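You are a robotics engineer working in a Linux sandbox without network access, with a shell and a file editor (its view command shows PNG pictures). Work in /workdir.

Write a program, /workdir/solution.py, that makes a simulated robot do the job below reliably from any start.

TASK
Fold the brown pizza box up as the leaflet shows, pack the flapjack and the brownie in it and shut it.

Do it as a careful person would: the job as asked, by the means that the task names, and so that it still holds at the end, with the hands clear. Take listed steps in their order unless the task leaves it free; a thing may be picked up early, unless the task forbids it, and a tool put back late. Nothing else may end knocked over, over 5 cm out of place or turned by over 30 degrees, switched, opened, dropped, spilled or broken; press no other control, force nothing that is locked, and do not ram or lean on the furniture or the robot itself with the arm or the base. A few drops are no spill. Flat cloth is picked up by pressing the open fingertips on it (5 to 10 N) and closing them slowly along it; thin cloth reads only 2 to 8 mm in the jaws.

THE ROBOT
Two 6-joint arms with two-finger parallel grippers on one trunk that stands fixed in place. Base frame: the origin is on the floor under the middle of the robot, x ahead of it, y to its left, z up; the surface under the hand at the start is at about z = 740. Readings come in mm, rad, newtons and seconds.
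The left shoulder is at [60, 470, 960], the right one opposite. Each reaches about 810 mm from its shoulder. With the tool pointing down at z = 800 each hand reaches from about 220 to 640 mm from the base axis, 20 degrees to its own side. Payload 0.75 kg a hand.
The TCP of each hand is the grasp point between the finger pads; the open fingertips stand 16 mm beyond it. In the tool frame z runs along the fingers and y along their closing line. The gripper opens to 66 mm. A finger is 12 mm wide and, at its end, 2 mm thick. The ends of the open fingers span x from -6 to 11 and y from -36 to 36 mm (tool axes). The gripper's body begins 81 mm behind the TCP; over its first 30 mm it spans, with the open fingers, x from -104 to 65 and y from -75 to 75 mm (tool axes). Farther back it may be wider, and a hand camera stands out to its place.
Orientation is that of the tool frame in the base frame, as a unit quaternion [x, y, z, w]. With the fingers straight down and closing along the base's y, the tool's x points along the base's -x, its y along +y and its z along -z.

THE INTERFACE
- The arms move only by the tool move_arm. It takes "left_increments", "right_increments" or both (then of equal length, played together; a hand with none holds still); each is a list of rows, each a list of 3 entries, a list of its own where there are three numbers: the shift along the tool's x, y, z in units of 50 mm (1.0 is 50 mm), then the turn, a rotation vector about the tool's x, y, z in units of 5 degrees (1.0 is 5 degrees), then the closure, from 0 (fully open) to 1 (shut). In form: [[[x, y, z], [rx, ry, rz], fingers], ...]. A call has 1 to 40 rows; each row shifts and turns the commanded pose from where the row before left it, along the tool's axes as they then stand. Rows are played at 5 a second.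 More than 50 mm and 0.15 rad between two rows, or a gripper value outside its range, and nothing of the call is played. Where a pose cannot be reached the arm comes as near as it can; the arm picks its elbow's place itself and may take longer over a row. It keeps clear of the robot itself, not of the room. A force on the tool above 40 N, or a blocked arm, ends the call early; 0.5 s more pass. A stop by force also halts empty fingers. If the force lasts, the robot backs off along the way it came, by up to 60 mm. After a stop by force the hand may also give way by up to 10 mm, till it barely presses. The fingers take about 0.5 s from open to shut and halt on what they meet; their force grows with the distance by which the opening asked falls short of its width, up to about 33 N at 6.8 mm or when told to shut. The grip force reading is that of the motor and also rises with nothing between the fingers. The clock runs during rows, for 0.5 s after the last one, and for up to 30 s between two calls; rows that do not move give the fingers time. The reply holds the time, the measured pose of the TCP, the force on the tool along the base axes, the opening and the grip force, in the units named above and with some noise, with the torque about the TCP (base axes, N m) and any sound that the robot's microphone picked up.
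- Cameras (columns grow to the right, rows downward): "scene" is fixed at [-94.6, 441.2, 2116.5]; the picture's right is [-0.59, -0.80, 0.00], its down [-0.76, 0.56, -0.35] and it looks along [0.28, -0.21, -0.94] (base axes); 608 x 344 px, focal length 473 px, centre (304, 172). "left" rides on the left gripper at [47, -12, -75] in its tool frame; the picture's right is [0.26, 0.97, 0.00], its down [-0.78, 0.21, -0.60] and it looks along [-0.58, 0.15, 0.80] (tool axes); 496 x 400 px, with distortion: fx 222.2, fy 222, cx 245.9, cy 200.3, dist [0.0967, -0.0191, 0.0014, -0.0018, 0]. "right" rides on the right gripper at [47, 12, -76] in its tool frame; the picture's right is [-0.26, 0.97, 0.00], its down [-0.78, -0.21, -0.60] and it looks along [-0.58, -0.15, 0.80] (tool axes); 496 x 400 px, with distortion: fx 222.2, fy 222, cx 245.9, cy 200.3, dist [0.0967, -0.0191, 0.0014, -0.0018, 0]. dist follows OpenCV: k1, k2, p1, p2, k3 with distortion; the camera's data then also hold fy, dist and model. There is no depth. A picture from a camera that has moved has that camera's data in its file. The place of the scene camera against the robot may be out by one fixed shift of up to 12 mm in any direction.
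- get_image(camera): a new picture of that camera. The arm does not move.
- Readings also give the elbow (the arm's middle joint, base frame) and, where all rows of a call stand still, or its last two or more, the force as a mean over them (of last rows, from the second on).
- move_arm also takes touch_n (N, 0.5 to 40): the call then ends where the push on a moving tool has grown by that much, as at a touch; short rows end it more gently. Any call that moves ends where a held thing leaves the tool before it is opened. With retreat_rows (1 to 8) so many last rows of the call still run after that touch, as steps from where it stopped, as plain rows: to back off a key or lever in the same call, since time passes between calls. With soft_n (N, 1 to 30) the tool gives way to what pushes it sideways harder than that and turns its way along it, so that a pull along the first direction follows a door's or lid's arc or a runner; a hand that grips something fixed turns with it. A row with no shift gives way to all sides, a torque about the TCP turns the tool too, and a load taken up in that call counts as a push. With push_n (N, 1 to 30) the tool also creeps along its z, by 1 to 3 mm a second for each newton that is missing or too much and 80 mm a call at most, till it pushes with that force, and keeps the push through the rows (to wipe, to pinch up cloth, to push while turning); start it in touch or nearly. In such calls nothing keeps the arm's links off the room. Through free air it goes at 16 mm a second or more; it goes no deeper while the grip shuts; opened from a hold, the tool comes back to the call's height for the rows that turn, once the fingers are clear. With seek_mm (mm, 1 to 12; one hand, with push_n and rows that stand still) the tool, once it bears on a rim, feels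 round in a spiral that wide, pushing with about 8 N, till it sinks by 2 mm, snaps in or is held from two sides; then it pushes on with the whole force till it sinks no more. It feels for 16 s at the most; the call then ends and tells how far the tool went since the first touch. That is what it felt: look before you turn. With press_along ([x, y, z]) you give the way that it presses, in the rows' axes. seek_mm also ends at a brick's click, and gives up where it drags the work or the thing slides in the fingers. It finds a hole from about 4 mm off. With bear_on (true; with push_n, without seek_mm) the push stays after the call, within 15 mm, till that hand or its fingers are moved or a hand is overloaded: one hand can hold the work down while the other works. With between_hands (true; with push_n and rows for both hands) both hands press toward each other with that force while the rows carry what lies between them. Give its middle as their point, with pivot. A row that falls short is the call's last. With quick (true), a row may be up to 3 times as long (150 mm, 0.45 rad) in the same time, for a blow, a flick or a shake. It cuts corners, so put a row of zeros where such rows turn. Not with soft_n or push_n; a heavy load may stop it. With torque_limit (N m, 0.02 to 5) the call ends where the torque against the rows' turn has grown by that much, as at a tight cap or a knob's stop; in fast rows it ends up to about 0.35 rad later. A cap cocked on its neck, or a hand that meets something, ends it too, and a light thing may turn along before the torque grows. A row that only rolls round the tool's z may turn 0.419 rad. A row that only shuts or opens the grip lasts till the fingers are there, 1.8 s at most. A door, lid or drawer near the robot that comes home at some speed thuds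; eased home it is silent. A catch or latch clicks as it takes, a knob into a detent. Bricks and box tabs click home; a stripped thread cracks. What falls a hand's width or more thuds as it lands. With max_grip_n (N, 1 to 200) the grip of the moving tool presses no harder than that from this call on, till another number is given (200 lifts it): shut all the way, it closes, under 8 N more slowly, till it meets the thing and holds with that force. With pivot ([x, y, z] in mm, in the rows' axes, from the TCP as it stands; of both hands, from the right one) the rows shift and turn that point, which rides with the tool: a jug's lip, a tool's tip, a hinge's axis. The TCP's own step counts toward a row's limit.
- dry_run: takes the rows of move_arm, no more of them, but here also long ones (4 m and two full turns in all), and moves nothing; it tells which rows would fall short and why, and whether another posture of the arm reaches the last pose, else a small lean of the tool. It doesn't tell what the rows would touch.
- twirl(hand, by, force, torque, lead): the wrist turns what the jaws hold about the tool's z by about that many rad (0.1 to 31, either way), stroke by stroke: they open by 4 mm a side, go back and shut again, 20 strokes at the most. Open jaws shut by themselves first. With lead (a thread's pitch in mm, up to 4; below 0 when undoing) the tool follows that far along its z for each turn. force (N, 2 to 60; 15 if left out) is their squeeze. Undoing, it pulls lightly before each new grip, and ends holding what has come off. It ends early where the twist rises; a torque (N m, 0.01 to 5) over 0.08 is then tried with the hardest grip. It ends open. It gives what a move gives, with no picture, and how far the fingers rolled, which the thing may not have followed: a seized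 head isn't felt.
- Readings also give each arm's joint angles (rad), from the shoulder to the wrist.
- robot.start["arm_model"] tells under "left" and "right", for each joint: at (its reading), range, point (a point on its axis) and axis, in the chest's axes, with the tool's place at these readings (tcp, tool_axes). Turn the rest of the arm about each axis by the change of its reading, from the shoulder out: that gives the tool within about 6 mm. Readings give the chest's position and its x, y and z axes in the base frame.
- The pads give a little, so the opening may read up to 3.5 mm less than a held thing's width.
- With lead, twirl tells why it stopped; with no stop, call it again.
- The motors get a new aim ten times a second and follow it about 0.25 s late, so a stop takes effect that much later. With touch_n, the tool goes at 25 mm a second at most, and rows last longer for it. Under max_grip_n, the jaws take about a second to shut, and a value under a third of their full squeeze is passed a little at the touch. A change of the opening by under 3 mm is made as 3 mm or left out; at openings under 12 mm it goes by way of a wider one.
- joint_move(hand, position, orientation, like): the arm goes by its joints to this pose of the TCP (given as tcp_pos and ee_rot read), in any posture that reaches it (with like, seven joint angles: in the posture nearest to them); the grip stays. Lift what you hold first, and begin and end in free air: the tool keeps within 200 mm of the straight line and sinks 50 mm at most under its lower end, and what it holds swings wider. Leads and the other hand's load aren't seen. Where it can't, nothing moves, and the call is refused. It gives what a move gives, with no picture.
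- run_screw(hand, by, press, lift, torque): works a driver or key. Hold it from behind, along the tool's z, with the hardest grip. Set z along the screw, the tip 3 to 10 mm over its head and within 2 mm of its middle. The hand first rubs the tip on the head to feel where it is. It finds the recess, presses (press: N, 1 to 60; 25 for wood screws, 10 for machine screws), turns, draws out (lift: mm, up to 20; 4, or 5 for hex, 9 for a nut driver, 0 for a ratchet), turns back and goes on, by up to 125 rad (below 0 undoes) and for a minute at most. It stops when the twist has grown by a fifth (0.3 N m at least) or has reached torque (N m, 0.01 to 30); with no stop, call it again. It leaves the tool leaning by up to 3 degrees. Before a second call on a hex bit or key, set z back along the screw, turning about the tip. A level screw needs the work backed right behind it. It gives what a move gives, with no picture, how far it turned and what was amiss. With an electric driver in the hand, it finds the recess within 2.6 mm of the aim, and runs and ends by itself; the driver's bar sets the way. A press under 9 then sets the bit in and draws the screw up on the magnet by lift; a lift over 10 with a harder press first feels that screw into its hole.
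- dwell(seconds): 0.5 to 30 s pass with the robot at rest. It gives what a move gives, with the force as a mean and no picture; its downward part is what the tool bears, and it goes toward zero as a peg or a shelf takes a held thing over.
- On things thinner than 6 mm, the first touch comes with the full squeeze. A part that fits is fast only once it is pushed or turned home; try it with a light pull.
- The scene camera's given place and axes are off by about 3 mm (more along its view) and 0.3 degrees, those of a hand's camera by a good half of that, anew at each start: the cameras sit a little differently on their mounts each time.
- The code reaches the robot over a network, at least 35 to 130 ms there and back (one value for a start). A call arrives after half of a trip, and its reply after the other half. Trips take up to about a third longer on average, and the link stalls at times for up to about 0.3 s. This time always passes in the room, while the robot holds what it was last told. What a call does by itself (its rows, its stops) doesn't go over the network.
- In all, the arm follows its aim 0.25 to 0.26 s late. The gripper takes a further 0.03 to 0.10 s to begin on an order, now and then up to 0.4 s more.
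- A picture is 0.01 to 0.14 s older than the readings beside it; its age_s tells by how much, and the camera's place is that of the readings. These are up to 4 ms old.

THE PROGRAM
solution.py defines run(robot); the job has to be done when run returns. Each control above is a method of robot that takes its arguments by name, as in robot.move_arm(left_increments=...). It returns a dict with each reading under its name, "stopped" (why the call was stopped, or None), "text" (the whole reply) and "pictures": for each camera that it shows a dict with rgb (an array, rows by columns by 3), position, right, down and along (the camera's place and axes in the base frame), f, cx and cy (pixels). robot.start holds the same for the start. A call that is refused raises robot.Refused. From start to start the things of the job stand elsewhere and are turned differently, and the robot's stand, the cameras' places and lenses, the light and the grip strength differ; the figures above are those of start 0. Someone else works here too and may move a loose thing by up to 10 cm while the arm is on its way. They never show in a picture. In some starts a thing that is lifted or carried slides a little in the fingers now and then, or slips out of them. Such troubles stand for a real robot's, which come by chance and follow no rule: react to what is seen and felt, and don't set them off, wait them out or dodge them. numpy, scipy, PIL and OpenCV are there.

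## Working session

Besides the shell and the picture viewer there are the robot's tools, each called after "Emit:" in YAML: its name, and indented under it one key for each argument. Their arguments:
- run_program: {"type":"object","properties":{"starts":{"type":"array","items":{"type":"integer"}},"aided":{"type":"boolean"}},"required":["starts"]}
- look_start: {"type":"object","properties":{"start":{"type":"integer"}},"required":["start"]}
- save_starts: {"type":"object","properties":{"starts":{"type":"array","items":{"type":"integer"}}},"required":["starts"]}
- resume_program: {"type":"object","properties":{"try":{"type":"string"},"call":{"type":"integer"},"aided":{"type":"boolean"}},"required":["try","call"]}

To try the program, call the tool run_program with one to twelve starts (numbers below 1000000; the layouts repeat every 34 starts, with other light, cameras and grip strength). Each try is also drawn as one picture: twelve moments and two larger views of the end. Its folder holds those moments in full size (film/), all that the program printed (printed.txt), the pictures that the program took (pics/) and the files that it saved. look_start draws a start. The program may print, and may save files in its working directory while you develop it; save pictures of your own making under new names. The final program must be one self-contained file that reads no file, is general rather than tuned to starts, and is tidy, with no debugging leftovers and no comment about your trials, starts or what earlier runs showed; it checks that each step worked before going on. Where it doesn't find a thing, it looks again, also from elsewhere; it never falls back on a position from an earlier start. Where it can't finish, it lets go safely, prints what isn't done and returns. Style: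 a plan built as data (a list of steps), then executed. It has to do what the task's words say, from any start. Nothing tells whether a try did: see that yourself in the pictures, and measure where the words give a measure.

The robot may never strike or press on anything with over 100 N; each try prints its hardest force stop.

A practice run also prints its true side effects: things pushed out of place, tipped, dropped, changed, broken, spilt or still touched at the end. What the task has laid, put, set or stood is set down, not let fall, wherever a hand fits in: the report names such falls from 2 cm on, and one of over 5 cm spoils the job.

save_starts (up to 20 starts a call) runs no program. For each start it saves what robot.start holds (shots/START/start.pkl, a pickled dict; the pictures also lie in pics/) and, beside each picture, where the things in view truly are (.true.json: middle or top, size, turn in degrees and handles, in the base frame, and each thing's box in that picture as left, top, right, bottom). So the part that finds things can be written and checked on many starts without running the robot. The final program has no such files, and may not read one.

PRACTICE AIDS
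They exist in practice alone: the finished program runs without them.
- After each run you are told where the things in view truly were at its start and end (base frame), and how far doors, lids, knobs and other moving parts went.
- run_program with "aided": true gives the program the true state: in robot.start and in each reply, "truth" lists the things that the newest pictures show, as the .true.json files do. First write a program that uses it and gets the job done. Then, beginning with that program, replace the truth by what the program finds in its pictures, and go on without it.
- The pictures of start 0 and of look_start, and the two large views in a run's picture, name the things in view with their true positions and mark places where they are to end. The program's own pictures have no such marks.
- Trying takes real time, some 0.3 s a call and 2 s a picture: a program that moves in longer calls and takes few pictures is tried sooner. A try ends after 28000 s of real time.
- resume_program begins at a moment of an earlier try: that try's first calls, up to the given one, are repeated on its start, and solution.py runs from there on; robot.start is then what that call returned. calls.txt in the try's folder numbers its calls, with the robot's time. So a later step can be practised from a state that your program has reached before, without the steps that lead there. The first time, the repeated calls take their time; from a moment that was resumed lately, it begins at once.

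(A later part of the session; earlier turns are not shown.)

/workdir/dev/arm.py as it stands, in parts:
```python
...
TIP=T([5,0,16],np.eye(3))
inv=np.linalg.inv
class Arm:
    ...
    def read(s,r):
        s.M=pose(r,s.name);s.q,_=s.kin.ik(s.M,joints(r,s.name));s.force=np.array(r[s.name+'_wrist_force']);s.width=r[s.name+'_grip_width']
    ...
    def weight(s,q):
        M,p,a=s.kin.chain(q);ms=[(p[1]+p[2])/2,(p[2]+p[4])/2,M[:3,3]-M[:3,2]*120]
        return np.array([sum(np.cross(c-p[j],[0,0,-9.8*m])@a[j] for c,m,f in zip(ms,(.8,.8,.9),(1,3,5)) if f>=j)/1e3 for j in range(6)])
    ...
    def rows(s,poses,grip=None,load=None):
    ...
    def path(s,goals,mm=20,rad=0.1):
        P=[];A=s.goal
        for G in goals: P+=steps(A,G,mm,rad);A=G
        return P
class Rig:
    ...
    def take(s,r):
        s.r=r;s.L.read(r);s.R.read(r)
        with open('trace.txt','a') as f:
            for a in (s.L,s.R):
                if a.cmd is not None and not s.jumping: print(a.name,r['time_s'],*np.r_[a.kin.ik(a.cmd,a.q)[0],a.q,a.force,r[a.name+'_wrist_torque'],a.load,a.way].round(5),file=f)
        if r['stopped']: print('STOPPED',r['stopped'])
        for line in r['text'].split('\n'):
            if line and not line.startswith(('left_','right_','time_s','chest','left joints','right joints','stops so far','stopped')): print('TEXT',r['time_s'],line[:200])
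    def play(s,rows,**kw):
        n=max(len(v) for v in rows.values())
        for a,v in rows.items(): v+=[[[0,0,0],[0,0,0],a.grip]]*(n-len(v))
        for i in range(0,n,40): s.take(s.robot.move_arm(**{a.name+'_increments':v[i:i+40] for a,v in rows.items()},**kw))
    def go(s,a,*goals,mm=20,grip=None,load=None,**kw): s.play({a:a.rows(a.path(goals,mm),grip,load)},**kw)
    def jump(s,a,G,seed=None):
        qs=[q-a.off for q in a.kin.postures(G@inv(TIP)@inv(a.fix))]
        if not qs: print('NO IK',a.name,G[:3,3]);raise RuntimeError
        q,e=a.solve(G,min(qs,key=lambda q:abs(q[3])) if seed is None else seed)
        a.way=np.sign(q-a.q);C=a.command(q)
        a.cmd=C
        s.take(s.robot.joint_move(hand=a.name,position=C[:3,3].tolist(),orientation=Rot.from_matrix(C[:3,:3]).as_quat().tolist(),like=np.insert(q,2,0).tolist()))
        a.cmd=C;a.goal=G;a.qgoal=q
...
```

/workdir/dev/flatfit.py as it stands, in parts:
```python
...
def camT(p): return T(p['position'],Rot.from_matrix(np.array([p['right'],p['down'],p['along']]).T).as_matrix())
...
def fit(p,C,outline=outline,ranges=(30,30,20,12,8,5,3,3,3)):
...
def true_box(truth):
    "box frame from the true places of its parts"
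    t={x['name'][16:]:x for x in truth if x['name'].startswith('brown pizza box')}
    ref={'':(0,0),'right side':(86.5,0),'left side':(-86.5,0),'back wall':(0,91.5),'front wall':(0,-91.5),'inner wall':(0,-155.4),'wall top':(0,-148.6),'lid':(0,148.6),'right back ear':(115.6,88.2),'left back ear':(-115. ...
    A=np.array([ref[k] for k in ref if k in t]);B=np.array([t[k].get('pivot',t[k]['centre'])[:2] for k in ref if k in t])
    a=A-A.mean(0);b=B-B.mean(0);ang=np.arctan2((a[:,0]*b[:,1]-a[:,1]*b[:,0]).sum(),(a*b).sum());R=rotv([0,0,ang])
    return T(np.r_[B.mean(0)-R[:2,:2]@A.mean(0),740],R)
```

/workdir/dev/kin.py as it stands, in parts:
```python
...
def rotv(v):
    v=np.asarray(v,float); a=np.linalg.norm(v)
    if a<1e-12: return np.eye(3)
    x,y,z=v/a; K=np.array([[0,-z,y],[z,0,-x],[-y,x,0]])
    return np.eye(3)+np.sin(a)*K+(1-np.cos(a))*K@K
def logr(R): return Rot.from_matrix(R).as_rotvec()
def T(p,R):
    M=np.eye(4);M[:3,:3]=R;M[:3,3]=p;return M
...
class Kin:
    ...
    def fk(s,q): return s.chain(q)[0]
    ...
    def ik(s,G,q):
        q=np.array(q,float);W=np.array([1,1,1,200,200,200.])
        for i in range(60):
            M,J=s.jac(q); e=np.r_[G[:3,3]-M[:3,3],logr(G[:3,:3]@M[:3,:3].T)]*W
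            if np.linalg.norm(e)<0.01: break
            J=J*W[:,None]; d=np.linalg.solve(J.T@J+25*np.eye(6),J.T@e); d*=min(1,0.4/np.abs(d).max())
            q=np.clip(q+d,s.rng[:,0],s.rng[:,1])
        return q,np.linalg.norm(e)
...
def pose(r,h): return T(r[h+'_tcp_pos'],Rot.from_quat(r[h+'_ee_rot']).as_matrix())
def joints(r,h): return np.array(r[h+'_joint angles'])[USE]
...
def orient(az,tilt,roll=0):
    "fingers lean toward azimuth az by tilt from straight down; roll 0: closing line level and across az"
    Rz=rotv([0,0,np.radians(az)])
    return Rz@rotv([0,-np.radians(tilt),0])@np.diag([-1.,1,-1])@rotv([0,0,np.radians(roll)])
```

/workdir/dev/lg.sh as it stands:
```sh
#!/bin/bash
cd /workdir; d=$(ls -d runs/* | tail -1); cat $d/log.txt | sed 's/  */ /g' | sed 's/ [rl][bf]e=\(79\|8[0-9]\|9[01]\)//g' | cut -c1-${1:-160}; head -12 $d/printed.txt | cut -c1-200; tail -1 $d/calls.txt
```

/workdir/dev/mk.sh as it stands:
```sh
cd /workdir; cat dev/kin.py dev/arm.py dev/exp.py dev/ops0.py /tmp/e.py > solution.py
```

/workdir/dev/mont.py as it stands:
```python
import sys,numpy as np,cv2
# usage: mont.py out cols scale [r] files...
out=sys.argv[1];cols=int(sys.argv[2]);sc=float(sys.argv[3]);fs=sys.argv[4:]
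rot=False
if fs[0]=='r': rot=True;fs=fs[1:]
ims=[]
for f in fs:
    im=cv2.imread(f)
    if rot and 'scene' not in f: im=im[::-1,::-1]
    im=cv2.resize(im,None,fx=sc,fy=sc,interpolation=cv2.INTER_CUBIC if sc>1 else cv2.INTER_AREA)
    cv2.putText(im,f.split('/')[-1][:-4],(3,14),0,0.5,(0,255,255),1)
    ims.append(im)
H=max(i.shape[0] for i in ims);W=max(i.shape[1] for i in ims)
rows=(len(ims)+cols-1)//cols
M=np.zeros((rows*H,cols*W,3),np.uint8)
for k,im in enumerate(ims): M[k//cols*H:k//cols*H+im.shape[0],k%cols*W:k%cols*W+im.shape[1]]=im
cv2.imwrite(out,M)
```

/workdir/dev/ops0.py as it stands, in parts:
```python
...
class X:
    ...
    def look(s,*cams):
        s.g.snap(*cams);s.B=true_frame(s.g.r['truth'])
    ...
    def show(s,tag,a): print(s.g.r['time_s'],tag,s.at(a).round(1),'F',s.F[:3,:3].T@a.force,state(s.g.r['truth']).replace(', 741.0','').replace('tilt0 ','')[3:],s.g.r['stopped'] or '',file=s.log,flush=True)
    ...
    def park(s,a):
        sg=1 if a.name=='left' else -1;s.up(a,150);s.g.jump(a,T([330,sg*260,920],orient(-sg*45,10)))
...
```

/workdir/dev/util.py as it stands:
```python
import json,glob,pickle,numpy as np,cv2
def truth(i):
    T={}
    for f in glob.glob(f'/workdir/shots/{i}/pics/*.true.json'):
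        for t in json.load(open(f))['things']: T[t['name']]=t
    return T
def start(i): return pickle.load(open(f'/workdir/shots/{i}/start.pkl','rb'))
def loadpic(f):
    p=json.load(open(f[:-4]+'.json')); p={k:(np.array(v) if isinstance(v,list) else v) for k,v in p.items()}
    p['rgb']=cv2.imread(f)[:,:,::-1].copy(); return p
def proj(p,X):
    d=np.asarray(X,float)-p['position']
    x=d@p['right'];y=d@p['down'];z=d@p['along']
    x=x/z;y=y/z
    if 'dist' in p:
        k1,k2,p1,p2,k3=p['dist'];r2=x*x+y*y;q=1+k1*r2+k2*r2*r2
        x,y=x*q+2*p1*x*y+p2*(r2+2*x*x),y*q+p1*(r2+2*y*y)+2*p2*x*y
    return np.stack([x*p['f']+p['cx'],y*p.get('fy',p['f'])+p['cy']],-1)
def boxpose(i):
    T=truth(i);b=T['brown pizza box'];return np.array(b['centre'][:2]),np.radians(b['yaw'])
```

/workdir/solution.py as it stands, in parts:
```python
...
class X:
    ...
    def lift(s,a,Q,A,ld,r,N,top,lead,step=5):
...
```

```bash
cd /workdir; dev/lg.sh | sed 's/RS=[0-9]* //; s/LS=[0-9]* //; s/FW=[0-9]* //; s/IW=[0-9]* //; s/WT=[0-9]* //; s/, 742.0//; s/\.0,/,/g'
```

```text
573.7 push [-50.8 -1.3 4.8] F [-17.92 3.3 -0.8 ] [401, -104.0] yaw-2.0 FL=60 rw=90 lw=2 
575.9 flick [-36.9 -1.2 37.7] F [-16.18 2.16 7.1 ] [401, -104.0] yaw-2.0 FL=60 rw=90 lw=44 
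580.4 off [-52.3 -0.6 54.3] F [ 0.78 -2.28 -0.2 ] [401, -104.0] yaw-2.0 FL=60 rw=90 lw=22 
598.8 over [25.2 -1.2 20.6] F [-5.15 1.1 4.2 ] [401, -104.0] yaw-2.0 FL=60 rw=90 lw=153 
606.4 held [27.8 -1.1 20.9] F [-4.33 0.63 2.2 ] [401, -104.0] yaw-2.0 FL=60 rw=90 lw=154 
609.8 free [-19.4 -1.4 90.7] F [ 0.01 -0.3 -1.3 ] [401, -104.0] yaw-2.0 FL=60 rw=90 lw=91 
638.7 pinch [-85.2 -28.2 40.5] F [-1.4 -3.6 6.8] [390, 29.0] yaw-1.0 FL=59 rw=90 lw=91 
648.1 raised [-80.5 149. 162.9] F [-1.6 4.2 0.8] [392, 30.0] yaw-1.0 tilt1 BW=52 LID=14 FL=59 rw=90 lw=91 
659.6 free [-83. 217.2 158.3] F [-0.8 -0.3 -1.6] [391, 31.0] yaw0.0 BW=18 LID=2 FL=59 rw=90 lw=90 
668.1 under [ 3.9 296.2 17.4] F [ 1.6 0.4 -2.1] [393, 29.0] yaw-2.0 BW=16 LID=1 FL=54 rw=90 lw=90 
671.1 push 40 8 [ 2.6 235.6 145. ] F [-0.9 0.5 -1.6] [393, 29.0] yaw-2.0 BW=42 LID=10 FL=54 rw=90 lw=90 
674.3 push 80 14 [ 2. 94.8 191.8] F [-1.3 2.1 0.2] [393, 29.0] yaw-2.0 BW=84 LID=12 FL=54 rw=90 lw=90 
675.7 push 90 20 [ 2.5 51.2 182.4] F [-1.5 2.2 1. ] [393, 29.0] yaw-2.0 BW=90 LID=22 FL=54 rw=90 lw=90 
677.3 push 90 42 [ 1.2 7.3 158.2] F [-1.8 3.3 0.1] [393, 29.0] yaw-2.0 BW=90 LID=43 FL=54 rw=90 lw=90 
685.6 alone [ 1.1 5.8 158.6] F [-1.2 1.5 1.1] [394, 24.0] yaw-1.0 LID=42 FL=54 rw=90 lw=90 
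687.3 push 55 [ 1.7 -13.7 136.3] F [-1.8 3. 0.7] [394, 21.0] yaw-1.0 LID=54 FL=54 rw=90 lw=90 
688.8 push 68 [ 1.3 -27.9 110.2] F [-1.8 3.4 1.8] [394, 21.0] yaw-1.0 LID=67 FL=54 rw=90 lw=90 
699.6 off [ -1.9 78.1 189.3] F [ 2. -2. -0.4] [394, 18.0] yaw-1.0 BW=61 LID=45 FL=54 rw=90 lw=90 
702.7 block [ 4.4 99.2 48.3] F [-1.34 2.58 3.7 ] [387, -36, 754.0] yaw-5.0 tilt8 BW=28 LID=79 FL=66 rw=90 lw=90 
705.9 V 50 30 66 [ 0.4 -0.3 168.7] F [0.7 0.21 1.2 ] [387, -37, 754.0] yaw-5.0 tilt8 BW=28 LID=79 FL=66 rw=90 lw=90 
707.5 V 35 30 66 [ -1.4 -27.3 136.5] F [ 2.37 2.14 -0.3 ] [387, -37, 754.0] yaw-5.0 tilt8 BW=28 LID=78 FL=66 rw=90 lw=90 
708.7 V 26 32 60 [ -5.1 -34.5 118.5] F [0.48 1.01 0.2 ] [384, -41, 752.0] yaw-7.0 tilt6 BW=27 LID=78 rw=90 lw=90 
710.1 V 24 33 48 [ -5.9 -36. 115.9] F [ 0.21 -0.8 0.8 ] [380, -45, 747.0] yaw-9.0 tilt3 BW=27 LID=76 FL=66 rw=90 lw=90 
711.4 V 22 35 37 [ -8. -33.6 111.4] F [0.89 0.91 1.2 ] [375, -49.0] yaw-12.0 BW=26 LID=73 FL=65 rw=90 lw=90 
712.6 V 16 41 37 [-11.3 -38.3 98.1] F [-0.11 0.6 1.6 ] [375, -49.0] yaw-12.0 BW=26 LID=73 FL=65 rw=90 lw=90 
713.7 V 12 44 37 [ -9.8 -39.2 87.4] F [1.5 0.02 1.5 ] [375, -49.0] yaw-12.0 BW=26 LID=73 FL=65 rw=90 lw=90 
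715.1 V 12 25 50 [ -0.6 -48.9 85. ] F [-1.56 -2.33 1. ] [375, -49, 744.0] yaw-12.0 tilt1 BW=26 LID=75 FL=65 rw=90 lw=90 
716.3 V 11 12 66 [ -1.2 -50.5 82.2] F [-1.85 -3.33 0.3 ] [375, -49, 744.0] yaw-12.0 tilt2 BW=26 LID=75 FL=65 rw=90 lw=90 
717.3 V 5 10 66 [ -1.1 -53.5 65.4] F [-2.15 -2.84 0.7 ] [375, -49, 745.0] yaw-12.0 tilt2 BW=26 LID=75 FL=65 rw=90 lw=90 
718.3 V 0 10 66 [ -5.3 -58. 44.7] F [ 0.7 -0.09 1. ] [375, -49, 745.0] yaw-12.0 tilt2 BW=26 LID=75 FL=65 rw=90 lw=90 
726.8 held [ -6.2 -58.6 42.9] F [-0.3 0.1 1.2] [376, -49, 747.0] yaw-12.0 tilt3 BW=26 LID=76 FL=65 rw=90 lw=90 
727.6 V 3 10 66 [ -1.1 -52.3 66.9] F [ 0.7 -0.09 -1. ] [376, -49, 747.0] yaw-12.0 tilt4 BW=26 LID=77 FL=65 rw=90 lw=90 
729.6 V 25 10 66 [ 2.1 -37.6 122.3] F [0.39 0.51 0.1 ] [376, -49, 748.0] yaw-12.0 tilt4 BW=26 LID=77 FL=65 rw=90 lw=90 
749.0 shut [ -83.1 -257.4 178.8] F [0.28 1.4 0. ] [385, -80.0] yaw-6.0 BW=29 LID=43 FL=60 rw=90 lw=90 
520 749.3 s get_image
```

```bash
cd /workdir; grep -n " 685\.6" runs/042*/calls.txt | tr '\n' ' '; cat >> dev/ops0.py <<'E'
    def tuck(s,a,b,flip,e=30):
        g=s.g;s.F=B=s.B;s.pt=np.zeros(3)
        Rx=lambda d:T([0,0,0],rotv([np.radians(d),0,0]));Tv=lambda v,z=0,u=0:T([u,v,z],np.eye(3))
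        def lid(bw,l): return B@Tv(91.5,1.5)@Rx(bw)@Tv(57.1)@Rx(l)
        def P(bw,l,r,off,tilt): return T((lid(bw,l)@Tv(r,-1.5-off))[:3,3],B[:3,:3]@orient(-90,tilt,0))
        g.go(b,P(90,42,125,0,45),P(90,52,110,0,50),P(90,62,95,0,55),mm=8);s.show('low',b);s.look('scene','right');B=s.F=s.B
        def V(beta,t,w,f=0):
            be=np.radians(beta);U=np.array([0,91.5-(173.4-e)*np.cos(be)+1.5*np.sin(be),58.6+(173.4-e)*np.sin(be)+1.5*np.cos(be)])
            s.pt=np.array([0,flip*w/2,0]);O=orient(90,t,90);O=O if O[1,1]*flip>0 else orient(90,t,-90)
            return B@T(U,O)@T(-s.pt,np.eye(3))
        def to(beta,t,w,f=(0,0),mm=8):
            G=V(beta,t,w);ra=a.rows(a.path([G],mm),1-w/66,B[:3,:3]@[0,f[0],-f[1]]);rb=b.rows([b.goal]*len(ra),None,B[:3,:3]@[0,-f[0],0])
            g.play({a:ra,b:rb});s.show(f'V {beta} {t} {w}',a)
        g.go(a,a.goal@T([0,0,-30],np.eye(3)));g.jump(a,T([0,-90,50],np.eye(3))@V(36,30,66));a.grip=0
        to(38,30,66);to(25,30,66,(0,2));s.look('right')
        g.go(b,P(90,62,80,20,55),s.P(0,125,100,-90,50),s.P(0,125,45,-90,35),s.P(0,96,45,-90,30),grip=1);s.show('block',a)
        to(24,33,52,(4,2));to(22,35,37,(7,3));s.look('right');to(16,41,37,(7,3));to(12,44,37,(7,3));s.look('right')
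        to(12,25,50,(0,3));to(11,12,66,(0,3));s.look('right');to(5,10,66,(0,4));to(0,10,66,(0,8));g.take(s.robot.dwell(seconds=8));s.show('held',a)
        to(3,10,66);to(25,10,66);g.go(b,s.P(0,125,45,-90,30));s.park(b);s.park(a);g.take(s.robot.dwell(seconds=10));s.look('scene','left','right');s.show('shut',a)
E
cat > /tmp/e.py <<'E'
def run(robot):
    x=X(robot);g=x.g;L,R=g.L,g.R;x.look('scene','left','right')
    x.tuck(R,L,1)
E
dev/mk.sh
```

```text
480:480 685.6 s move_arm 481:481 685.6 s get_image 
```

Emit:
resume_program:
  try: "042_start12"
  call: 480
  aided: true

```text
start 12: the program ran to its end; ended at 739 s after 37 calls; force stops 0; side effects: none; picture: runs/043_start12/film.png
truly, at the start (base frame, mm): brown pizza box middle [330.0, 9.0, 741.0], turned 0.0 degrees; flapjack middle [257.0, -355.0, 748.0], turned -143.0 degrees; brown pizza box inside top [330.0, 11.0, 743.0], turned 0.0 degrees; brownie middle [443.0, -264.0, 748.0], turned -76.0 degrees; brown pizza box back wall middle [329.0, 129.0, 741.0], turned to -0.0 degrees (shut 90.0, open 0.0); brown pizza box right side middle [445.0, 10.0, 741.0], turned to -0.0 degrees (shut 90.0, open 0.0); brown pizza box right back ear middle [444.0, 127.0, 741.0], turned to 0.0 degrees (shut 90.0, open 0.0); brown pizza box left side middle [214.0, 9.0, 741.0], turned to 0.0 degrees (shut 90.0, open 0.0); brown pizza box left back ear middle [214.0, 126.0, 741.0], turned to 0.0 degrees (shut 90.0, open 0.0); brown pizza box front wall middle [330.0, -111.0, 741.0], turned to -0.0 degrees (shut 90.0, open 0.0); brown pizza box lid middle [329.0, 244.0, 741.0], turned to 0.0 degrees (shut 90.0, open 0.0); brown pizza box right front ear middle [445.0, -108.0, 741.0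], turned to -0.0 degrees (shut 90.0, open 0.0); brown pizza box wall top middle [330.0, -143.0, 741.0], turned to -0.0 degrees (shut 90.0, open 0.0); brown pizza box right lid wing middle [433.0, 248.0, 741.0], turned to 0.0 degrees (shut 90.0, open 0.0); brown pizza box left front ear middle [215.0, -109.0, 741.0], turned to -0.0 degrees (shut 90.0, open 0.0); brown pizza box left lid wing middle [224.0, 248.0, 741.0], turned to 0.0 degrees (shut 90.0, open 0.0)
truly, at the end (base frame, mm): flapjack middle [257.0, -355.0, 748.0], turned -143.0 degrees; brownie middle [443.0, -264.0, 748.0], turned -76.0 degrees; brown pizza box wall top middle [387.0, -92.0, 799.0], turned to 80.9 degrees (shut 90.0, open 0.0); brown pizza box left back ear middle [334.0, 87.0, 770.0], turned to 89.5 degrees (shut 90.0, open 0.0); brown pizza box back wall middle [392.0, 89.0, 770.0], turned to 88.4 degrees (shut 90.0, open 0.0); brown pizza box front wall middle [387.0, -95.0, 770.0], turned to 89.6 degrees (shut 90.0, open 0.0); brown pizza box inner wall middle [388.0, -88.0, 771.0], turned to 98.3 degrees (shut 90.0, open 0.0); brown pizza box lid middle [390.0, 3.0, 795.0], turned to 93.8 degrees (shut 90.0, open 0.0); brown pizza box left lid wing middle [308.0, 3.0, 773.0], turned to 89.9 degrees (shut 90.0, open 0.0); brown pizza box left side middle [303.0, -1.0, 770.0], turned to 89.6 degrees (shut 90.0, open 0.0); brown pizza box right side middle [476.0, -5.0, 770.0], turned to 89.6 degrees (shut 90.0, open 0.0); leaflet middle [662.0, 91.0, 873.0], turned -91.0 degrees
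truly, parts that move: brown pizza box back wall turns from 90 (shut) to 0 (open) degrees: -0 at the start, -0.3 to 90.4 on the way, 88.4 at the end; brown pizza box right side turns from 90 (shut) to 0 (open) degrees: -0 at the start, -0 to 89.9 on the way, 89.6 at the end; brown pizza box right back ear turns from 90 (shut) to 0 (open) degrees: 0 at the start, 0 to 90 on the way, 90 at the end; brown pizza box left side turns from 90 (shut) to 0 (open) degrees: 0 at the start, 0 to 90.4 on the way, 89.6 at the end; brown pizza box left back ear turns from 90 (shut) to 0 (open) degrees: 0 at the start, 0 to 90 on the way, 89.5 at the end; brown pizza box front wall turns from 90 (shut) to 0 (open) degrees: -0 at the start, -0 to 89.6 on the way, 89.6 at the end; brown pizza box lid turns from 90 (shut) to 0 (open) degrees: 0 at the start, -0.2 to 93.8 on the way, 93.8 at the end; brown pizza box right front ear turns from 90 (shut) to 0 (open) degrees: -0 at the start, -0 to -0 on the way, -0 at the end
```

```bash
cd /workdir; dev/lg.sh | sed 's/RS=[0-9]* //; s/LS=[0-9]* //; s/FW=[0-9]* //; s/IW=[0-9]* //; s/WT=[0-9]* //; s/, 742.0//; s/\.0,/,/g'
```

```text
688.1 low [ -2.6 4.1 100.7] F [ 0.51 -0.59 2.8 ] [392, 18.0] yaw-1.0 LID=67 FL=54 rw=90 lw=90 
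694.0 V 38 30 66 [ 2.6 -20.9 148.8] F [-2.25 -2.35 0.8 ] [393, 20.0] yaw-1.0 LID=69 FL=55 rw=90 lw=90 
695.6 V 25 30 66 [ 0.1 -39. 116.1] F [0.3 0.11 1.7 ] [393, 22.0] yaw-1.0 LID=75 FL=56 rw=90 lw=90 
698.7 block [ 1. -41.2 113.8] F [ 0.13 -1.2 1.1 ] [393, 14.0] yaw-1.0 LID=74 FL=70 rw=90 lw=90 
699.5 V 24 33 52 [ 1.8 -40.3 115.1] F [ 0.14 -1.9 1.8 ] [393, 9.0] yaw-1.0 LID=74 FL=98 rw=90 lw=90 
700.9 V 22 35 37 [ -0.1 -39.6 112.6] F [ 0.55 -2.39 1.5 ] [392, 3.0] yaw-1.0 LID=71 FL=128 rw=90 lw=90 
702.6 V 16 41 37 [ -5.5 -40.5 98.5] F [ 0.96 -2.78 1.4 ] [388, 2.0] yaw-2.0 LID=76 FL=137 rw=90 lw=90 
703.6 V 12 44 37 [ -6.7 -42.4 89.9] F [ 1.03 -1.38 1.3 ] [388, 1.0] yaw-2.0 LID=79 FL=137 rw=90 lw=90 
705.0 V 12 25 50 [ -3.3 -48.9 85.8] F [-1.84 -2.54 1.1 ] [390, -1.0] yaw-1.0 LID=78 FL=110 rw=90 lw=90 
706.4 V 11 12 66 [ -1.8 -48.8 84.5] F [-1.35 -2.03 0.9 ] [390, -5.0] yaw-2.0 LID=80 FL=95 rw=90 lw=90 
707.4 V 5 10 66 [ -1.9 -51.3 68.2] F [-2.84 -2.67 3.5 ] [390, -5.0] yaw-2.0 LID=87 FL=92 rw=90 lw=90 
708.4 V 0 10 66 [ -3.6 -52.3 54. ] F [-0.8 -0.02 9.8 ] [389, -5.0] yaw-2.0 LID=94 FL=86 rw=90 lw=90 
716.9 held [ -3.6 -52. 54. ] F [-0.1 -0.2 11.7] [389, -5.0] yaw-2.0 LID=94 FL=86 rw=90 lw=90 
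717.7 V 3 10 66 [ -1.6 -50.6 66.8] F [-0.09 -0.6 -1.8 ] [390, -4.0] yaw-1.0 LID=94 FL=86 rw=90 lw=90 
719.7 V 25 10 66 [ -0.5 -38. 120.3] F [ 0.1 0.1 -1.4] [390, -3.0] yaw-1.0 LID=94 FL=86 rw=90 lw=90 
738.8 shut [ -80.5 -258.5 178.8] F [0.67 1.12 0.5 ] 90 BW=88 LID=94 lw=90 
517 739.0 s get_image
```

```bash
cd /workdir; python3 -c "
from PIL import Image
im=Image.open('runs/043_start12/film.png');print(im.size);im.crop((0,600,1280,1000)).save('/tmp/v.png')"
```

```text
(1280, 1000)
```

View /tmp/v.png

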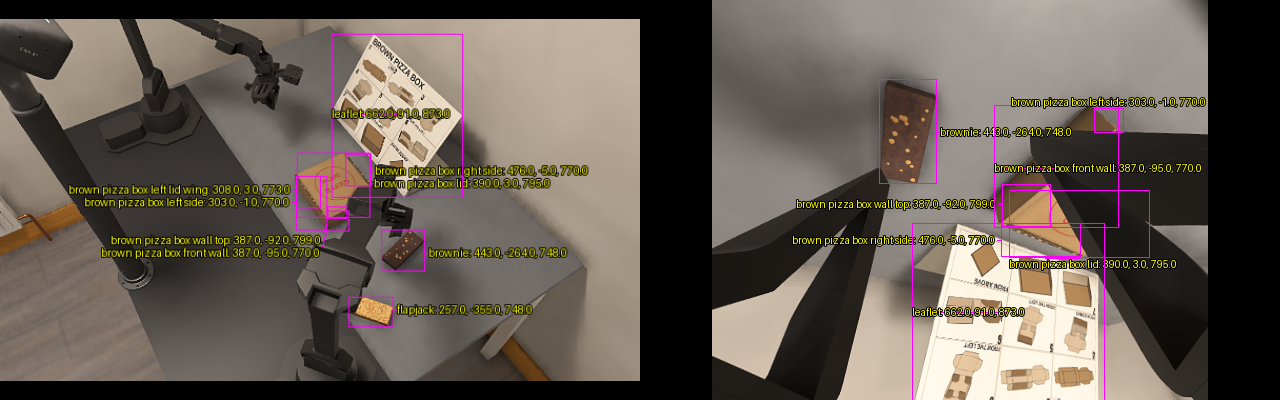

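```bash
cd /workdir
sed -n 25,60p dev/flatfit.py; cat /tmp/fit.py; cat /tmp/top.py; tail -25 runs/005_start12/solution.py | cut -c1-200
```

```text
    ch,br=chroma(p);H,W=ch.shape
    P,N=samples(outline)
    for rg in ranges:
        vis=((C[:2,3]-P)*N).sum(1)>0
        X=np.c_[P,np.where(vis,0.,3.)];X2=X+np.c_[N,0*N[:,0]]; Xt=X+np.c_[-N[:,1],N[:,0],0*N[:,0]]
        u=pr(p,C,X);t=pr(p,C,Xt)-u;n=np.c_[t[:,1],-t[:,0]];n/=np.linalg.norm(n,axis=1)[:,None]+1e-9;n*=np.sign(((pr(p,C,X2)-u)*n).sum(1))[:,None]
        s=np.arange(-rg-3,rg+3.01,0.5);U=u[:,None]+n[:,None]*s[None,:,None]
        c=mc(ch,[U[...,1],U[...,0]],order=1,cval=np.nan);b=mc(br,[U[...,1],U[...,0]],order=1,cval=np.nan)
        g=c[:,4:-8]-c[:,8:-4]; big=c[:,:-12]-c[:,12:]
        g=np.where((big>0.07)&(b[:,12:]>55)&(b[:,:-12]>55),g,0);g=np.nan_to_num(g)
        k=g.argmax(1);i=np.arange(len(k));ok=(g[i,k]>0.03)&(k>0)&(k<g.shape[1]-1)
        k=np.clip(k,1,g.shape[1]-2);den=g[i,k-1]-2*g[i,k]+g[i,k+1];d=s[6:-6][k]+0.25*np.clip((g[i,k-1]-g[i,k+1])/np.minimum(den,-1e-9),-2,2)
        if ok.sum()<15: return C,0,9,None
        tgt=(u+n*d[:,None])[ok];n=n[ok];X=X[ok]
        for it in range(4):
            def res(x): return ((pr(p,C@T(x[:3],rotv(x[3:])),X)-tgt)*n).sum(1)
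            r=res(np.zeros(6));h=np.array([.1]*3+[1e-3]*3);J=np.array([(res(e*h)-r)/h[j] for j,e in enumerate(np.eye(6))]).T
            w=1/(1+(r/max(0.5,rg/5))**2);A=J.T@(J*w[:,None]);x=-np.linalg.solve(A+np.diag([1/8**2]*3+[1/.08**2]*3)*(max(1,rg/3)**2),J.T@(w*r));C=C@T(x[:3],rotv(x[3:]))
    return C,int((np.abs(r)<1).sum()),float(np.sqrt(np.median(r*r))),A*0.15/0.3**2
def draw(p,C,outline=outline):
    im=p['rgb'][:,:,::-1].copy();P,N=samples(outline,3)
    for u in pr(p,C,np.c_[P,P[:,0]*0+3]):
        if 0<=u[0]<im.shape[1]-1 and 0<=u[1]<im.shape[0]-1: im[int(u[1]+.5),int(u[0]+.5)]=(0,0,255)
    return im
def true_box(truth):
    "box frame from the true places of its parts"
    t={x['name'][16:]:x for x in truth if x['name'].startswith('brown pizza box')}
    ref={'':(0,0),'right side':(86.5,0),'left side':(-86.5,0),'back wall':(0,91.5),'front wall':(0,-91.5),'inner wall':(0,-155.4),'wall top':(0,-148.6),'lid':(0,148.6),'right back ear':(115.6,88.2),'left back ear':(-115.6,88.2),'right front ear':(115.6,-88.2),'left front ear':(-115.6,-88.2),'lid flap':(0,322)}
    A=np.array([ref[k] for k in ref if k in t]);B=np.array([t[k].get('pivot',t[k]['centre'])[:2] for k in ref if k in t])
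    a=A-A.mean(0);b=B-B.mean(0);ang=np.arctan2((a[:,0]*b[:,1]-a[:,1]*b[:,0]).sum(),(a*b).sum());R=rotv([0,0,ang])
    return T(np.r_[B.mean(0)-R[:2,:2]@A.mean(0),740],R)
import sys;sys.path.insert(0,'/workdir/dev')
exec(open('/workdir/dev/kin.py').read());exec(open('/workdir/dev/arm.py').read())
from util import start
class Rb: start=start(12)
for h in('left','right'):
    a=Arm(Rb,h)
    D=np.array([[float(x) for x in l.split()[1:]] for f in sys.argv[1:] for l in open(f) if l.startswith(h)])
    qc,q,F,M,ld,way=D[:,1:7],D[:,7:13],D[:,13:16],D[:,16:19],D[:,19:22],D[:,22:28]
    tau=np.array([a.kin.jac(x)[1][:3].T@f/1e3+a.kin.jac(x)[1][3:].T@m for x,f,m in zip(q,F,M)])
    g=np.array([a.weight(x) for x in q])
    for j in range(6):
        A=np.c_[-tau[:,j],g[:,j],np.ones(len(q))];y=(qc-q)[:,j]*1e3;ok=np.abs(y)<200
        c=np.linalg.lstsq(A[ok],y[ok],rcond=None)[0];print(h,j,'give,sag,const',c,'res',np.std((y-A@c)[ok]).round(2),'range tau',tau[:,j].min().round(1),tau[:,j].max().round(1))
import sys;sys.path.insert(0,'/workdir/dev')
from util import *
ims=[]
fam=[]
for i in range(34):
    t=truth(i);l=t.get('leaflet');b=t['brown pizza box']
    print(i,b['centre'][:2],b['yaw'],l and (l['centre'][:2],l.get('yaw')),[ (t[k]['centre'][:2],t[k]['yaw']) for k in('flapjack','brownie') if k in t])
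def top(i):
    p=start(i)['pictures']['scene'];p={k:(np.array(v) if isinstance(v,list) else v) for k,v in p.items()}
    s=3.5;ys=np.arange(850,-650,-s);xs=np.arange(950,-50,-s);Y,X=np.meshgrid(ys,xs)
    u=proj(p,np.stack([X,Y,X*0+740],-1)).astype(np.float32)
    im=cv2.remap(p['rgb'][:,:,::-1].copy(),u[...,0],u[...,1],cv2.INTER_LINEAR)
    for x in range(0,1000,200): im[int((950-x)/s),::4]=(0,255,255)
    for y in range(-600,850,200): im[::4,int((850-y)/s)]=(0,255,255)
    cv2.circle(im,(int(850/s),int((950-400)/s)),3,(0,0,255),-1)
    cv2.putText(im,str(i),(3,16),0,0.6,(0,0,255),2);return im
ids=list(map(int,sys.argv[1:]))
ims=[top(i) for i in ids]
if ims: cv2.imwrite('/tmp/m.png',np.vstack([np.hstack(ims[k:k+3]) for k in range(0,len(ims),3)]))
    for h,o,s in(('left','right',1),('right','left',-1)):
        G=T([330,s*-420,1020],orient(0,0)); q,e=K[o].ik(G,joints(r,o)); r=jm(o,G,q)
        cmd=None;n=0
        while n<26:
            az=-s*rng.uniform(20,100);tilt=rng.uniform(0,55);roll=rng.uniform(-100,100)
            R=orient(az,tilt,roll); p=np.array([b[0]+rng.uniform(-20,110),b[1]+rng.uniform(-100,140),rng.uniform(790,900)])
            G=T(p,R); q,e=K[h].ik(G,joints(r,h))
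            if e>0.1 or q[2]<0.3 or abs(q[4])<0.3: continue
            pts=np.array([[x,y,z,1] for x in(-110,65) for y in(-75,75) for z in(-81,-140)])@G.T
            if pts[:,2].min()<790 or ((pts[:,0]<215)&(pts[:,2]<870)).any() or pts[:,0].max()>560: continue
            try:
                if cmd is None or np.abs(q-joints(r,h)).max()>1.5: r=jm(h,G,q);kind='jm'
                else:
                    P=[cmd]+steps(cmd,G); r=robot.move_arm(**{h+'_increments':[row(a,c,0) for a,c in zip(P,P[1:])]+[row(G,G,0)]});kind='mv'
            except robot.Refused as e: print(e); continue
            if r['stopped']: print(r['stopped'])
            cmd=G;n+=1
            im=robot.get_image(camera=h)
            log.append(dict(h=h,cmd=cmd,kind=kind,r={k:v for k,v in r.items() if k!='pictures'},pic=im['pictures'][h],truth=im['truth']))
            for k in range(3):
                G=T(cmd[:3,3]+rng.normal(0,9,3),cmd[:3,:3]@rotv(rng.normal(0,0.03,3)))
                P=[cmd]+steps(cmd,G,10); r=robot.move_arm(**{h+'_increments':[row(a,c,0) for a,c in zip(P,P[1:])]}); cmd=G
                log.append(dict(h=h,cmd=cmd,kind='small',r={k:v for k,v in r.items() if k!='pictures'}))
        P=[cmd]+steps(cmd,T(cmd[:3,3]+[0,0,80],cmd[:3,:3])); r=robot.move_arm(**{h+'_increments':[row(a,c,0) for a,c in zip(P,P[1:])]})
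    pickle.dump((robot.start,log),open('log.pkl','wb'))
```

```bash
cd /workdir; python3 dev/mont.py /tmp/v.png 4 0.66 $(for i in 0 1 2 3 4 5 6 7 8 9 10 11 13 14 16 21; do ls shots/$i/pics/*scene.png; done); python3 - <<'E'
import sys;sys.path.insert(0,'dev')
from util import *
S=set()
for i in range(34):
    t=truth(i)
    S.add(tuple((k,tuple(t[k].get('size',[]))) for k in ('brown pizza box','flapjack','brownie','leaflet') if k in t))
print(len(S));[print(s) for s in list(S)[:5]]
print({k for i in range(34) for k in truth(i) if not k.startswith('brown pizza')})
E
```

```text
2
(('brown pizza box', (173.0, 183.0, 3.0)), ('flapjack', (52.0, 125.0, 16.0)), ('brownie', (52.0, 125.0, 16.0)))
(('brown pizza box', (173.0, 183.0, 3.0)), ('flapjack', (52.0, 125.0, 16.0)), ('brownie', (52.0, 125.0, 16.0)), ('leaflet', (420.0, 193.0, 265.0)))
{'leaflet', 'brownie', 'flapjack'}
```

View /tmp/v.png

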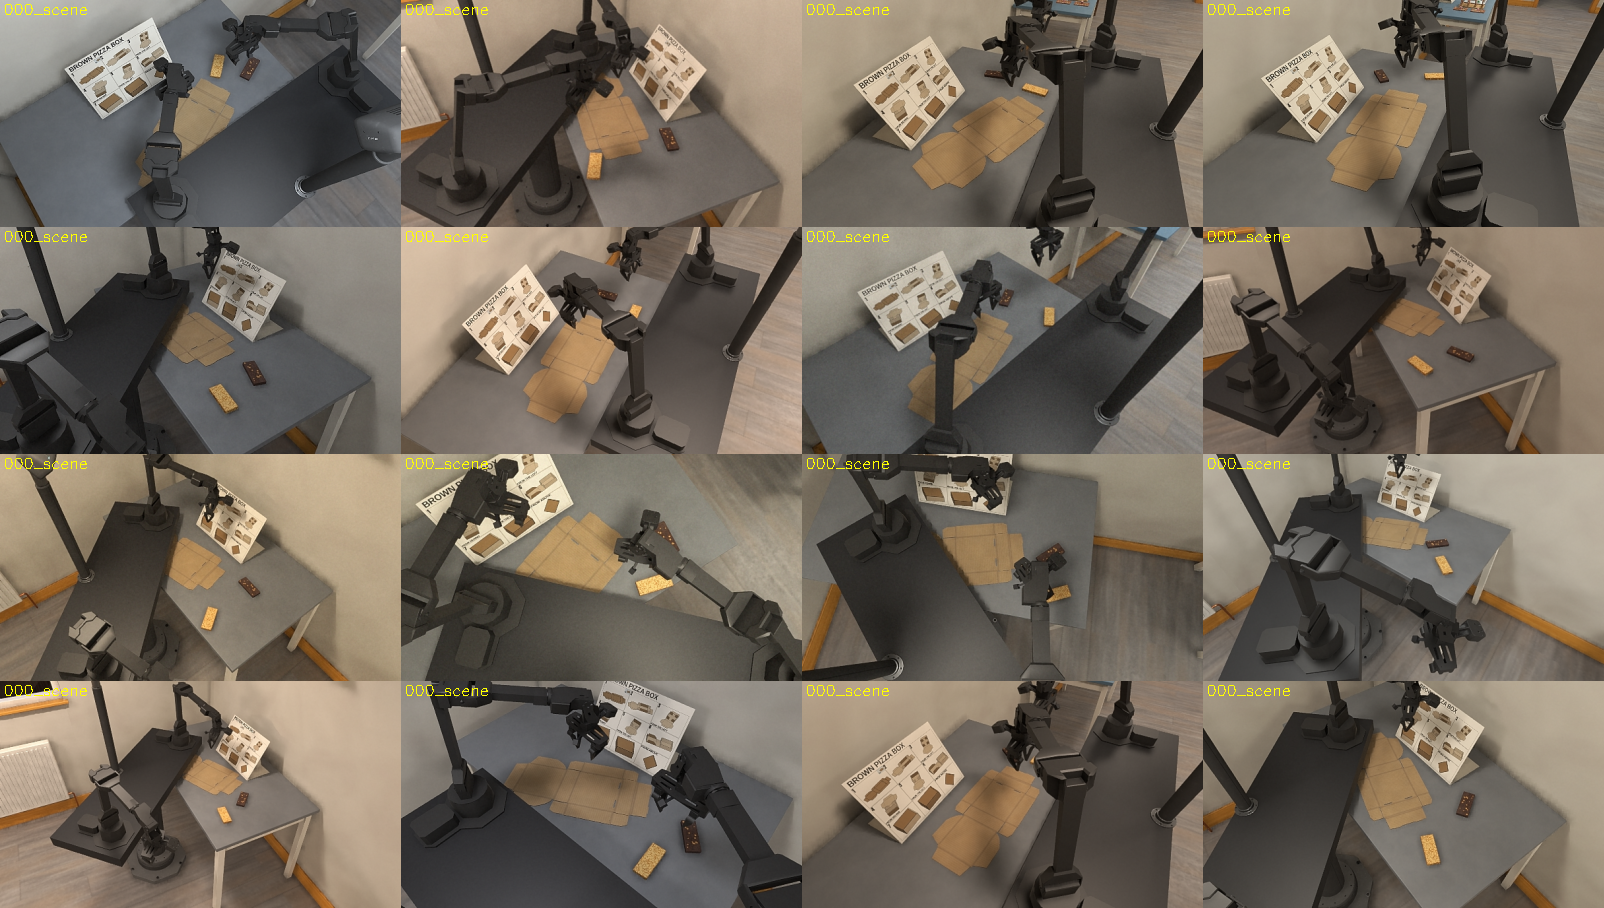

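```bash
cd /workdir; ls /tmp/*.py /tmp/*.pkl 2>/dev/null; cat > /tmp/cal1.py <<'E'
import sys;sys.path.insert(0,'/workdir/dev')
from flatfit import *
import kin
from scipy.optimize import least_squares
out={}
for run in('005_start12','005_start20'):
    st,log=pickle.load(open(f'/workdir/runs/{run}/log.pkl','rb'))
    prev={}
    for h in('left','right'):
        K=Kin(st['arm_model'][h],np.array([0,0,960.]));D=[]
        for k,e in enumerate(log):
            if e['h']!=h or 'pic' not in e: continue
            p={k:(np.array(v) if isinstance(v,list) else v) for k,v in e['pic'].items()}
            try: B=true_box(e['truth'])
            except Exception: continue
            M=pose(e['r'],h);q,_=K.ik(M,joints(e['r'],h));qp=joints(log[k-1]['r'],h) if k else q
            D.append(dict(p=p,B=B,M=M,q=q,qp=qp,C0=camT(p)))
        B=true_box([t for e in log if 'truth' in e for t in e['truth']])
        out[run,h]=(K,B,D)
        print(run,h,len(D),B[:2,3],np.linalg.inv(D[0]['M'])@D[0]['C0'][:,3],np.abs(K.fk(joints(log[0]['r'],h))-pose(log[0]['r'],h)).max())
pickle.dump(out,open('/tmp/caldata.pkl','wb'))
E
python3 /tmp/cal1.py; python3 -c "
import pickle;s=pickle.load(open('/workdir/shots/12/start.pkl','rb'));print(s.keys());print({k:v for k,v in s['pictures']['left'].items() if k!='rgb'});print(s['text'][-900:])"
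```

```text
/tmp/carve.py
/tmp/chk.py
/tmp/e.py
/tmp/e2.py
/tmp/fit.py
/tmp/fits.pkl
/tmp/t.py
/tmp/t2.py
/tmp/top.py
005_start12 left 26 [329.59   9.18] [ 45.71 -12.68 -74.71   1.  ] 0.23994606713407052
005_start12 right 26 [329.59   9.18] [ 45.66  12.33 -75.56   1.  ] 0.3837204412526489
005_start20 left 26 [366.25  71.8 ] [ 48.5  -12.31 -75.84   1.  ] 0.44975097021040256
005_start20 right 26 [366.25  71.8 ] [ 47.91  12.9  -76.24   1.  ] 0.31385391607460633
dict_keys(['stopped', 'text', 'time_s', 'left_tcp_pos', 'left_ee_rot', 'left_wrist_force', 'left_wrist_torque', 'left_grip_width', 'left_grasp_force', 'left_joint angles', 'left_elbow', 'right_tcp_pos', 'right_ee_rot', 'right_wrist_force', 'right_wrist_torque', 'right_grip_width', 'right_grasp_force', 'right_joint angles', 'right_elbow', 'chest position', 'chest axes', 'pictures', 'arm_model'])
{'position': array([ 303.4,   31.2, 1045. ]), 'right': array([-0.2507,  0.9678,  0.0225]), 'down': array([0.7849, 0.1896, 0.5899]), 'along': array([ 0.5666,  0.1656, -0.8072]), 'f': 222.2, 'cx': 245.9, 'cy': 200.3, 'fy': 222.0, 'dist': array([ 0.0967, -0.0191,  0.0014, -0.0018,  0.    ]), 'model': 'radial', 'age_s': 0.024}
time_s: 0.0
left_tcp_pos: [349.6, 46.5, 969.2]
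left_ee_rot: [0.003, 1.0, 0.01, -0.007]
left_wrist_force: [0.1, -0.5, 0.5]
left_wrist_torque: [-0.01, 0.01, -0.04]
left_grip_width: 66.0
left_grasp_force: 0.2
left_joint angles: [0.97, 0.597, 0.0, 0.993, 0.002, 1.576, 0.965]
left_elbow: [182.8, 289.9, 1175.1]
right_tcp_pos: [312.7, -319.9, 1048.8]
right_ee_rot: [-0.001, 1.0, -0.004, -0.008]
right_wrist_force: [0.0, -0.8, -0.6]
right_wrist_torque: [-0.02, -0.01, 0.02]
right_grip_width: 66.0
right_grasp_force: 0.1
right_joint angles: [0.536, -0.202, 0.0, 1.831, 0.0, 1.532, 0.532]
right_elbow: [58.0, -471.0, 1265.9]
chest position: [-0.0, 0.1, 959.9]
chest axes: [[1.0, 0.0, 0.0], [0.0, 1.0, 0.0], [0.0, 0.0, 1.0]]
```

```bash
cd /workdir; cat /tmp/t2.py | head -60; python3 -c "
import pickle;f=pickle.load(open('/tmp/fits.pkl','rb'));print(type(f),len(f));x=f if not isinstance(f,dict) else list(f.items());print(str(x[0])[:600])"
```

```text
import sys;sys.path.insert(0,'dev')
from flatfit import *
st,log=pickle.load(open(f'runs/007_start12/log.pkl','rb'))
for h in('left','right'):
    K=Kin(st['arm_model'][h],np.array([0,0,960.]));D=[]
    for i,l in enumerate([l for l in log if l['h']==h]):
        q=l['q'];qc,e=K.ik(l['cmd'],q);F=np.array(l['r'][h+'_wrist_force']);Tq=np.array(l['r'][h+'_wrist_torque'])
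        _,J=K.jac(q);tau=-(J[:3].T@F/1e3+J[3:].T@Tq)
        dq=(qc-q)*1e3-l['w']*[0,-2.6,-3,-6,-3,0]
        if i%2==0 or i%8==1: print(h[0],l['tip'][:3,3].round(1),F,'tau',tau,'dq',dq.round(0))
        if not(h=='left' and 8<=i<16) and i%2==0: D.append(np.r_[dq,tau])
    D=np.array(D)
    for j in range(6):
        c=D[:,j]@D[:,6+j]/(D[:,6+j]@D[:,6+j]);print(j,'mrad/Nm',c.round(2),'res',(D[:,j]-c*D[:,6+j]).std().round(1))
<class 'list'> 104
('005_start12', 'left', array([[ 8.61442824e-01,  5.17787742e-02,  5.05208096e-01,
        -4.80803121e+01],
       [ 4.36988308e-01, -5.82437089e-01, -6.85425602e-01,
        -1.88660419e+01],
       [ 2.58761435e-01,  8.11224997e-01, -5.24362970e-01,
         1.80293957e+02],
       [ 0.00000000e+00,  0.00000000e+00,  0.00000000e+00,
         1.00000000e+00]]), 71, 0.1525261400741951, array([[ 4.90547306e+01,  1.99256625e+01,  7.02027837e+00,
        -4.88667453e+03,  1.17183267e+04,  7.63935177e+03],
       [ 1.99256625e+01,  6.07981737e+01,  5.20901329e+00,
        -1.37789192e+04,  5.0562
```

```bash
cd /workdir; cat > /tmp/cal2.py <<'E'
import sys;sys.path.insert(0,'/workdir/dev')
from flatfit import *
exec(open('/workdir/dev/arm.py').read())
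from scipy.optimize import least_squares
out=pickle.load(open('/tmp/caldata.pkl','rb'));F=pickle.load(open('/tmp/fits.pkl','rb'))
class W(Arm):
    def __init__(s,K): s.kin=K
def model(K,x,d):
    q=d['q']+x[:6]+x[12:18]*d['g']+x[18:24]*d['way'];return K.fk(q)@inv(K.fk(d['q']))@d['C0']@T(x[6:9]*100,rotv(x[9:12]))
def err(C,Ct): D=inv(Ct)@C;return np.r_[D[:3,3],logr(D[:3,:3])]
if __name__=='__main__':
  for (run,h),(K,B,D) in out.items():
    fs=[f for f in F if f[0]==run and f[1]==h]
    for d,f in zip(D,fs): d.update(Ct=B@f[2],n=f[3],A=f[5],g=W(K).weight(d['q']),way=np.sign(d['q']-d['qp']))
    G=[d for d in D if d['n']>=45 and d['A'] is not None]
    for it in range(2):
        def solve(pri,G):
            Ls=[np.linalg.cholesky(inv(inv(d['A'])+np.diag([.4**2]*3+[.002**2]*3))).T for d in G]
            f=lambda x:np.r_[np.concatenate([L@err(model(K,x,d),d['Ct']) for L,d in zip(Ls,G)]),x/pri]
            r=least_squares(f,np.zeros(24),loss='soft_l1',f_scale=2,x_scale=pri);return r.x,r.cost
        x,c=solve(np.r_[[.04]*6,[.02]*3,[.005]*3,[.01]*6,[.005]*6],G)
        for d in D:
            C,n,s,A=fit(d['p'],inv(B)@model(K,x,d),ranges=(10,6,3,3,3));d.update(Ct=B@C,n=n,A=A)
        G=[d for d in D if d['n']>=45 and d['A'] is not None]
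    for name,pri in(('off',np.r_[[.04]*6,[.02]*3,[.005]*3,[1e-6]*12]),('+flex',np.r_[[.04]*6,[.02]*3,[.005]*3,[.01]*6,[1e-6]*6]),('+play',np.r_[[.04]*6,[.02]*3,[.005]*3,[.01]*6,[.005]*6])):
        x,c=solve(pri,G)
        E=np.array([(model(K,x,d)@inv(d['C0'])@d['M']@TIP-d['Ct']@inv(d['C0'])@d['M']@TIP)[:3,3] for d in G])
        print(run[-2:],h,name,len(G),'cost %.0f'%c,'tip rms',np.sqrt((E**2).mean(0)).round(1),(x*1e3).round().astype(int))
  pickle.dump(out,open('/tmp/caldata2.pkl','wb'))
E
time python3 /tmp/cal2.py
```

```text
12 left off 23 cost 226 tip rms [4.3 4.2 2.6] [-24  18 -25  19  66  14  12  36 -62   4  -6  -5   0   0   0   0   0   0   0   0   0   0   0   0]
12 left +flex 23 cost 205 tip rms [4.2 4.3 2.5] [-25  37 -35  19  68  13  11  43 -75   4  -6  -5   0  -2   2 -21  -9   0   0   0   0   0   0   0]
12 left +play 23 cost 199 tip rms [4.2 4.3 2.5] [-24  34 -35  19  69  14  10  40 -74   4  -7  -5   0  -1   1 -18  -4   0   0   0   1   0   1  -1]
12 right off 24 cost 65 tip rms [3.6 5.3 4.4] [-14   4   2  13  20  25  14   5  -5  -1   1   1   0   0   0   0   0   0   0   0   0   0   0   0]
12 right +flex 24 cost 63 tip rms [3.6 5.3 4.4] [-14   4   4  13  20  25  13   6  -7  -1   1   1   0   0  -1  -7  -2   0   0   0   0   0   0   0]
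12 right +play 24 cost 62 tip rms [3.5 5.3 4.4] [-14   1   4  13  20  24  13   4  -5   0   1   1   0   0   0  -8  -4   0   0   0   0   0  -1   0]
20 left off 23 cost 126 tip rms [4.1 3.1 3.8] [-39  -4   0  94  20  29   8  -5 -29  -6  -1  -2   0   0   0   0   0   0   0   0   0   0   0   0]
20 left +flex 23 cost 123 tip rms [4.1 3.  3.8] [-39  -7  -2  94  19  29   6  -5 -30  -6  -1  -2   0   0   1  -5   0   0   0   0   0   0   0   0]
20 left +play 23 cost 121 tip rms [4.1 3.  3.8] [-40  -6  -3  95  20  29   5  -6 -29  -6  -1  -2   0   0   1  -6   0   0   0   0   0   0   0   0]
20 right off 24 cost 151 tip rms [2.8 3.  2.6] [-23   2 -11  49  28  -8  28 -29 -18  -5   5   2   0   0   0   0   0   0   0   0   0   0   0   0]
20 right +flex 24 cost 149 tip rms [2.8 2.9 2.6] [-24   0  -5  50  29  -8  28 -26 -20  -5   5   2   0   0  -2   1  -4   0   0   0   0   0   0   0]
20 right +play 24 cost 146 tip rms [2.8 2.9 2.6] [-24   3  -5  50  28  -9  29 -25 -21  -5   5   2   0   0  -2   1  -5   0   0   1   0   0   0   0]
real	0m45.512s
user	0m44.850s
sys	0m0.452s
```

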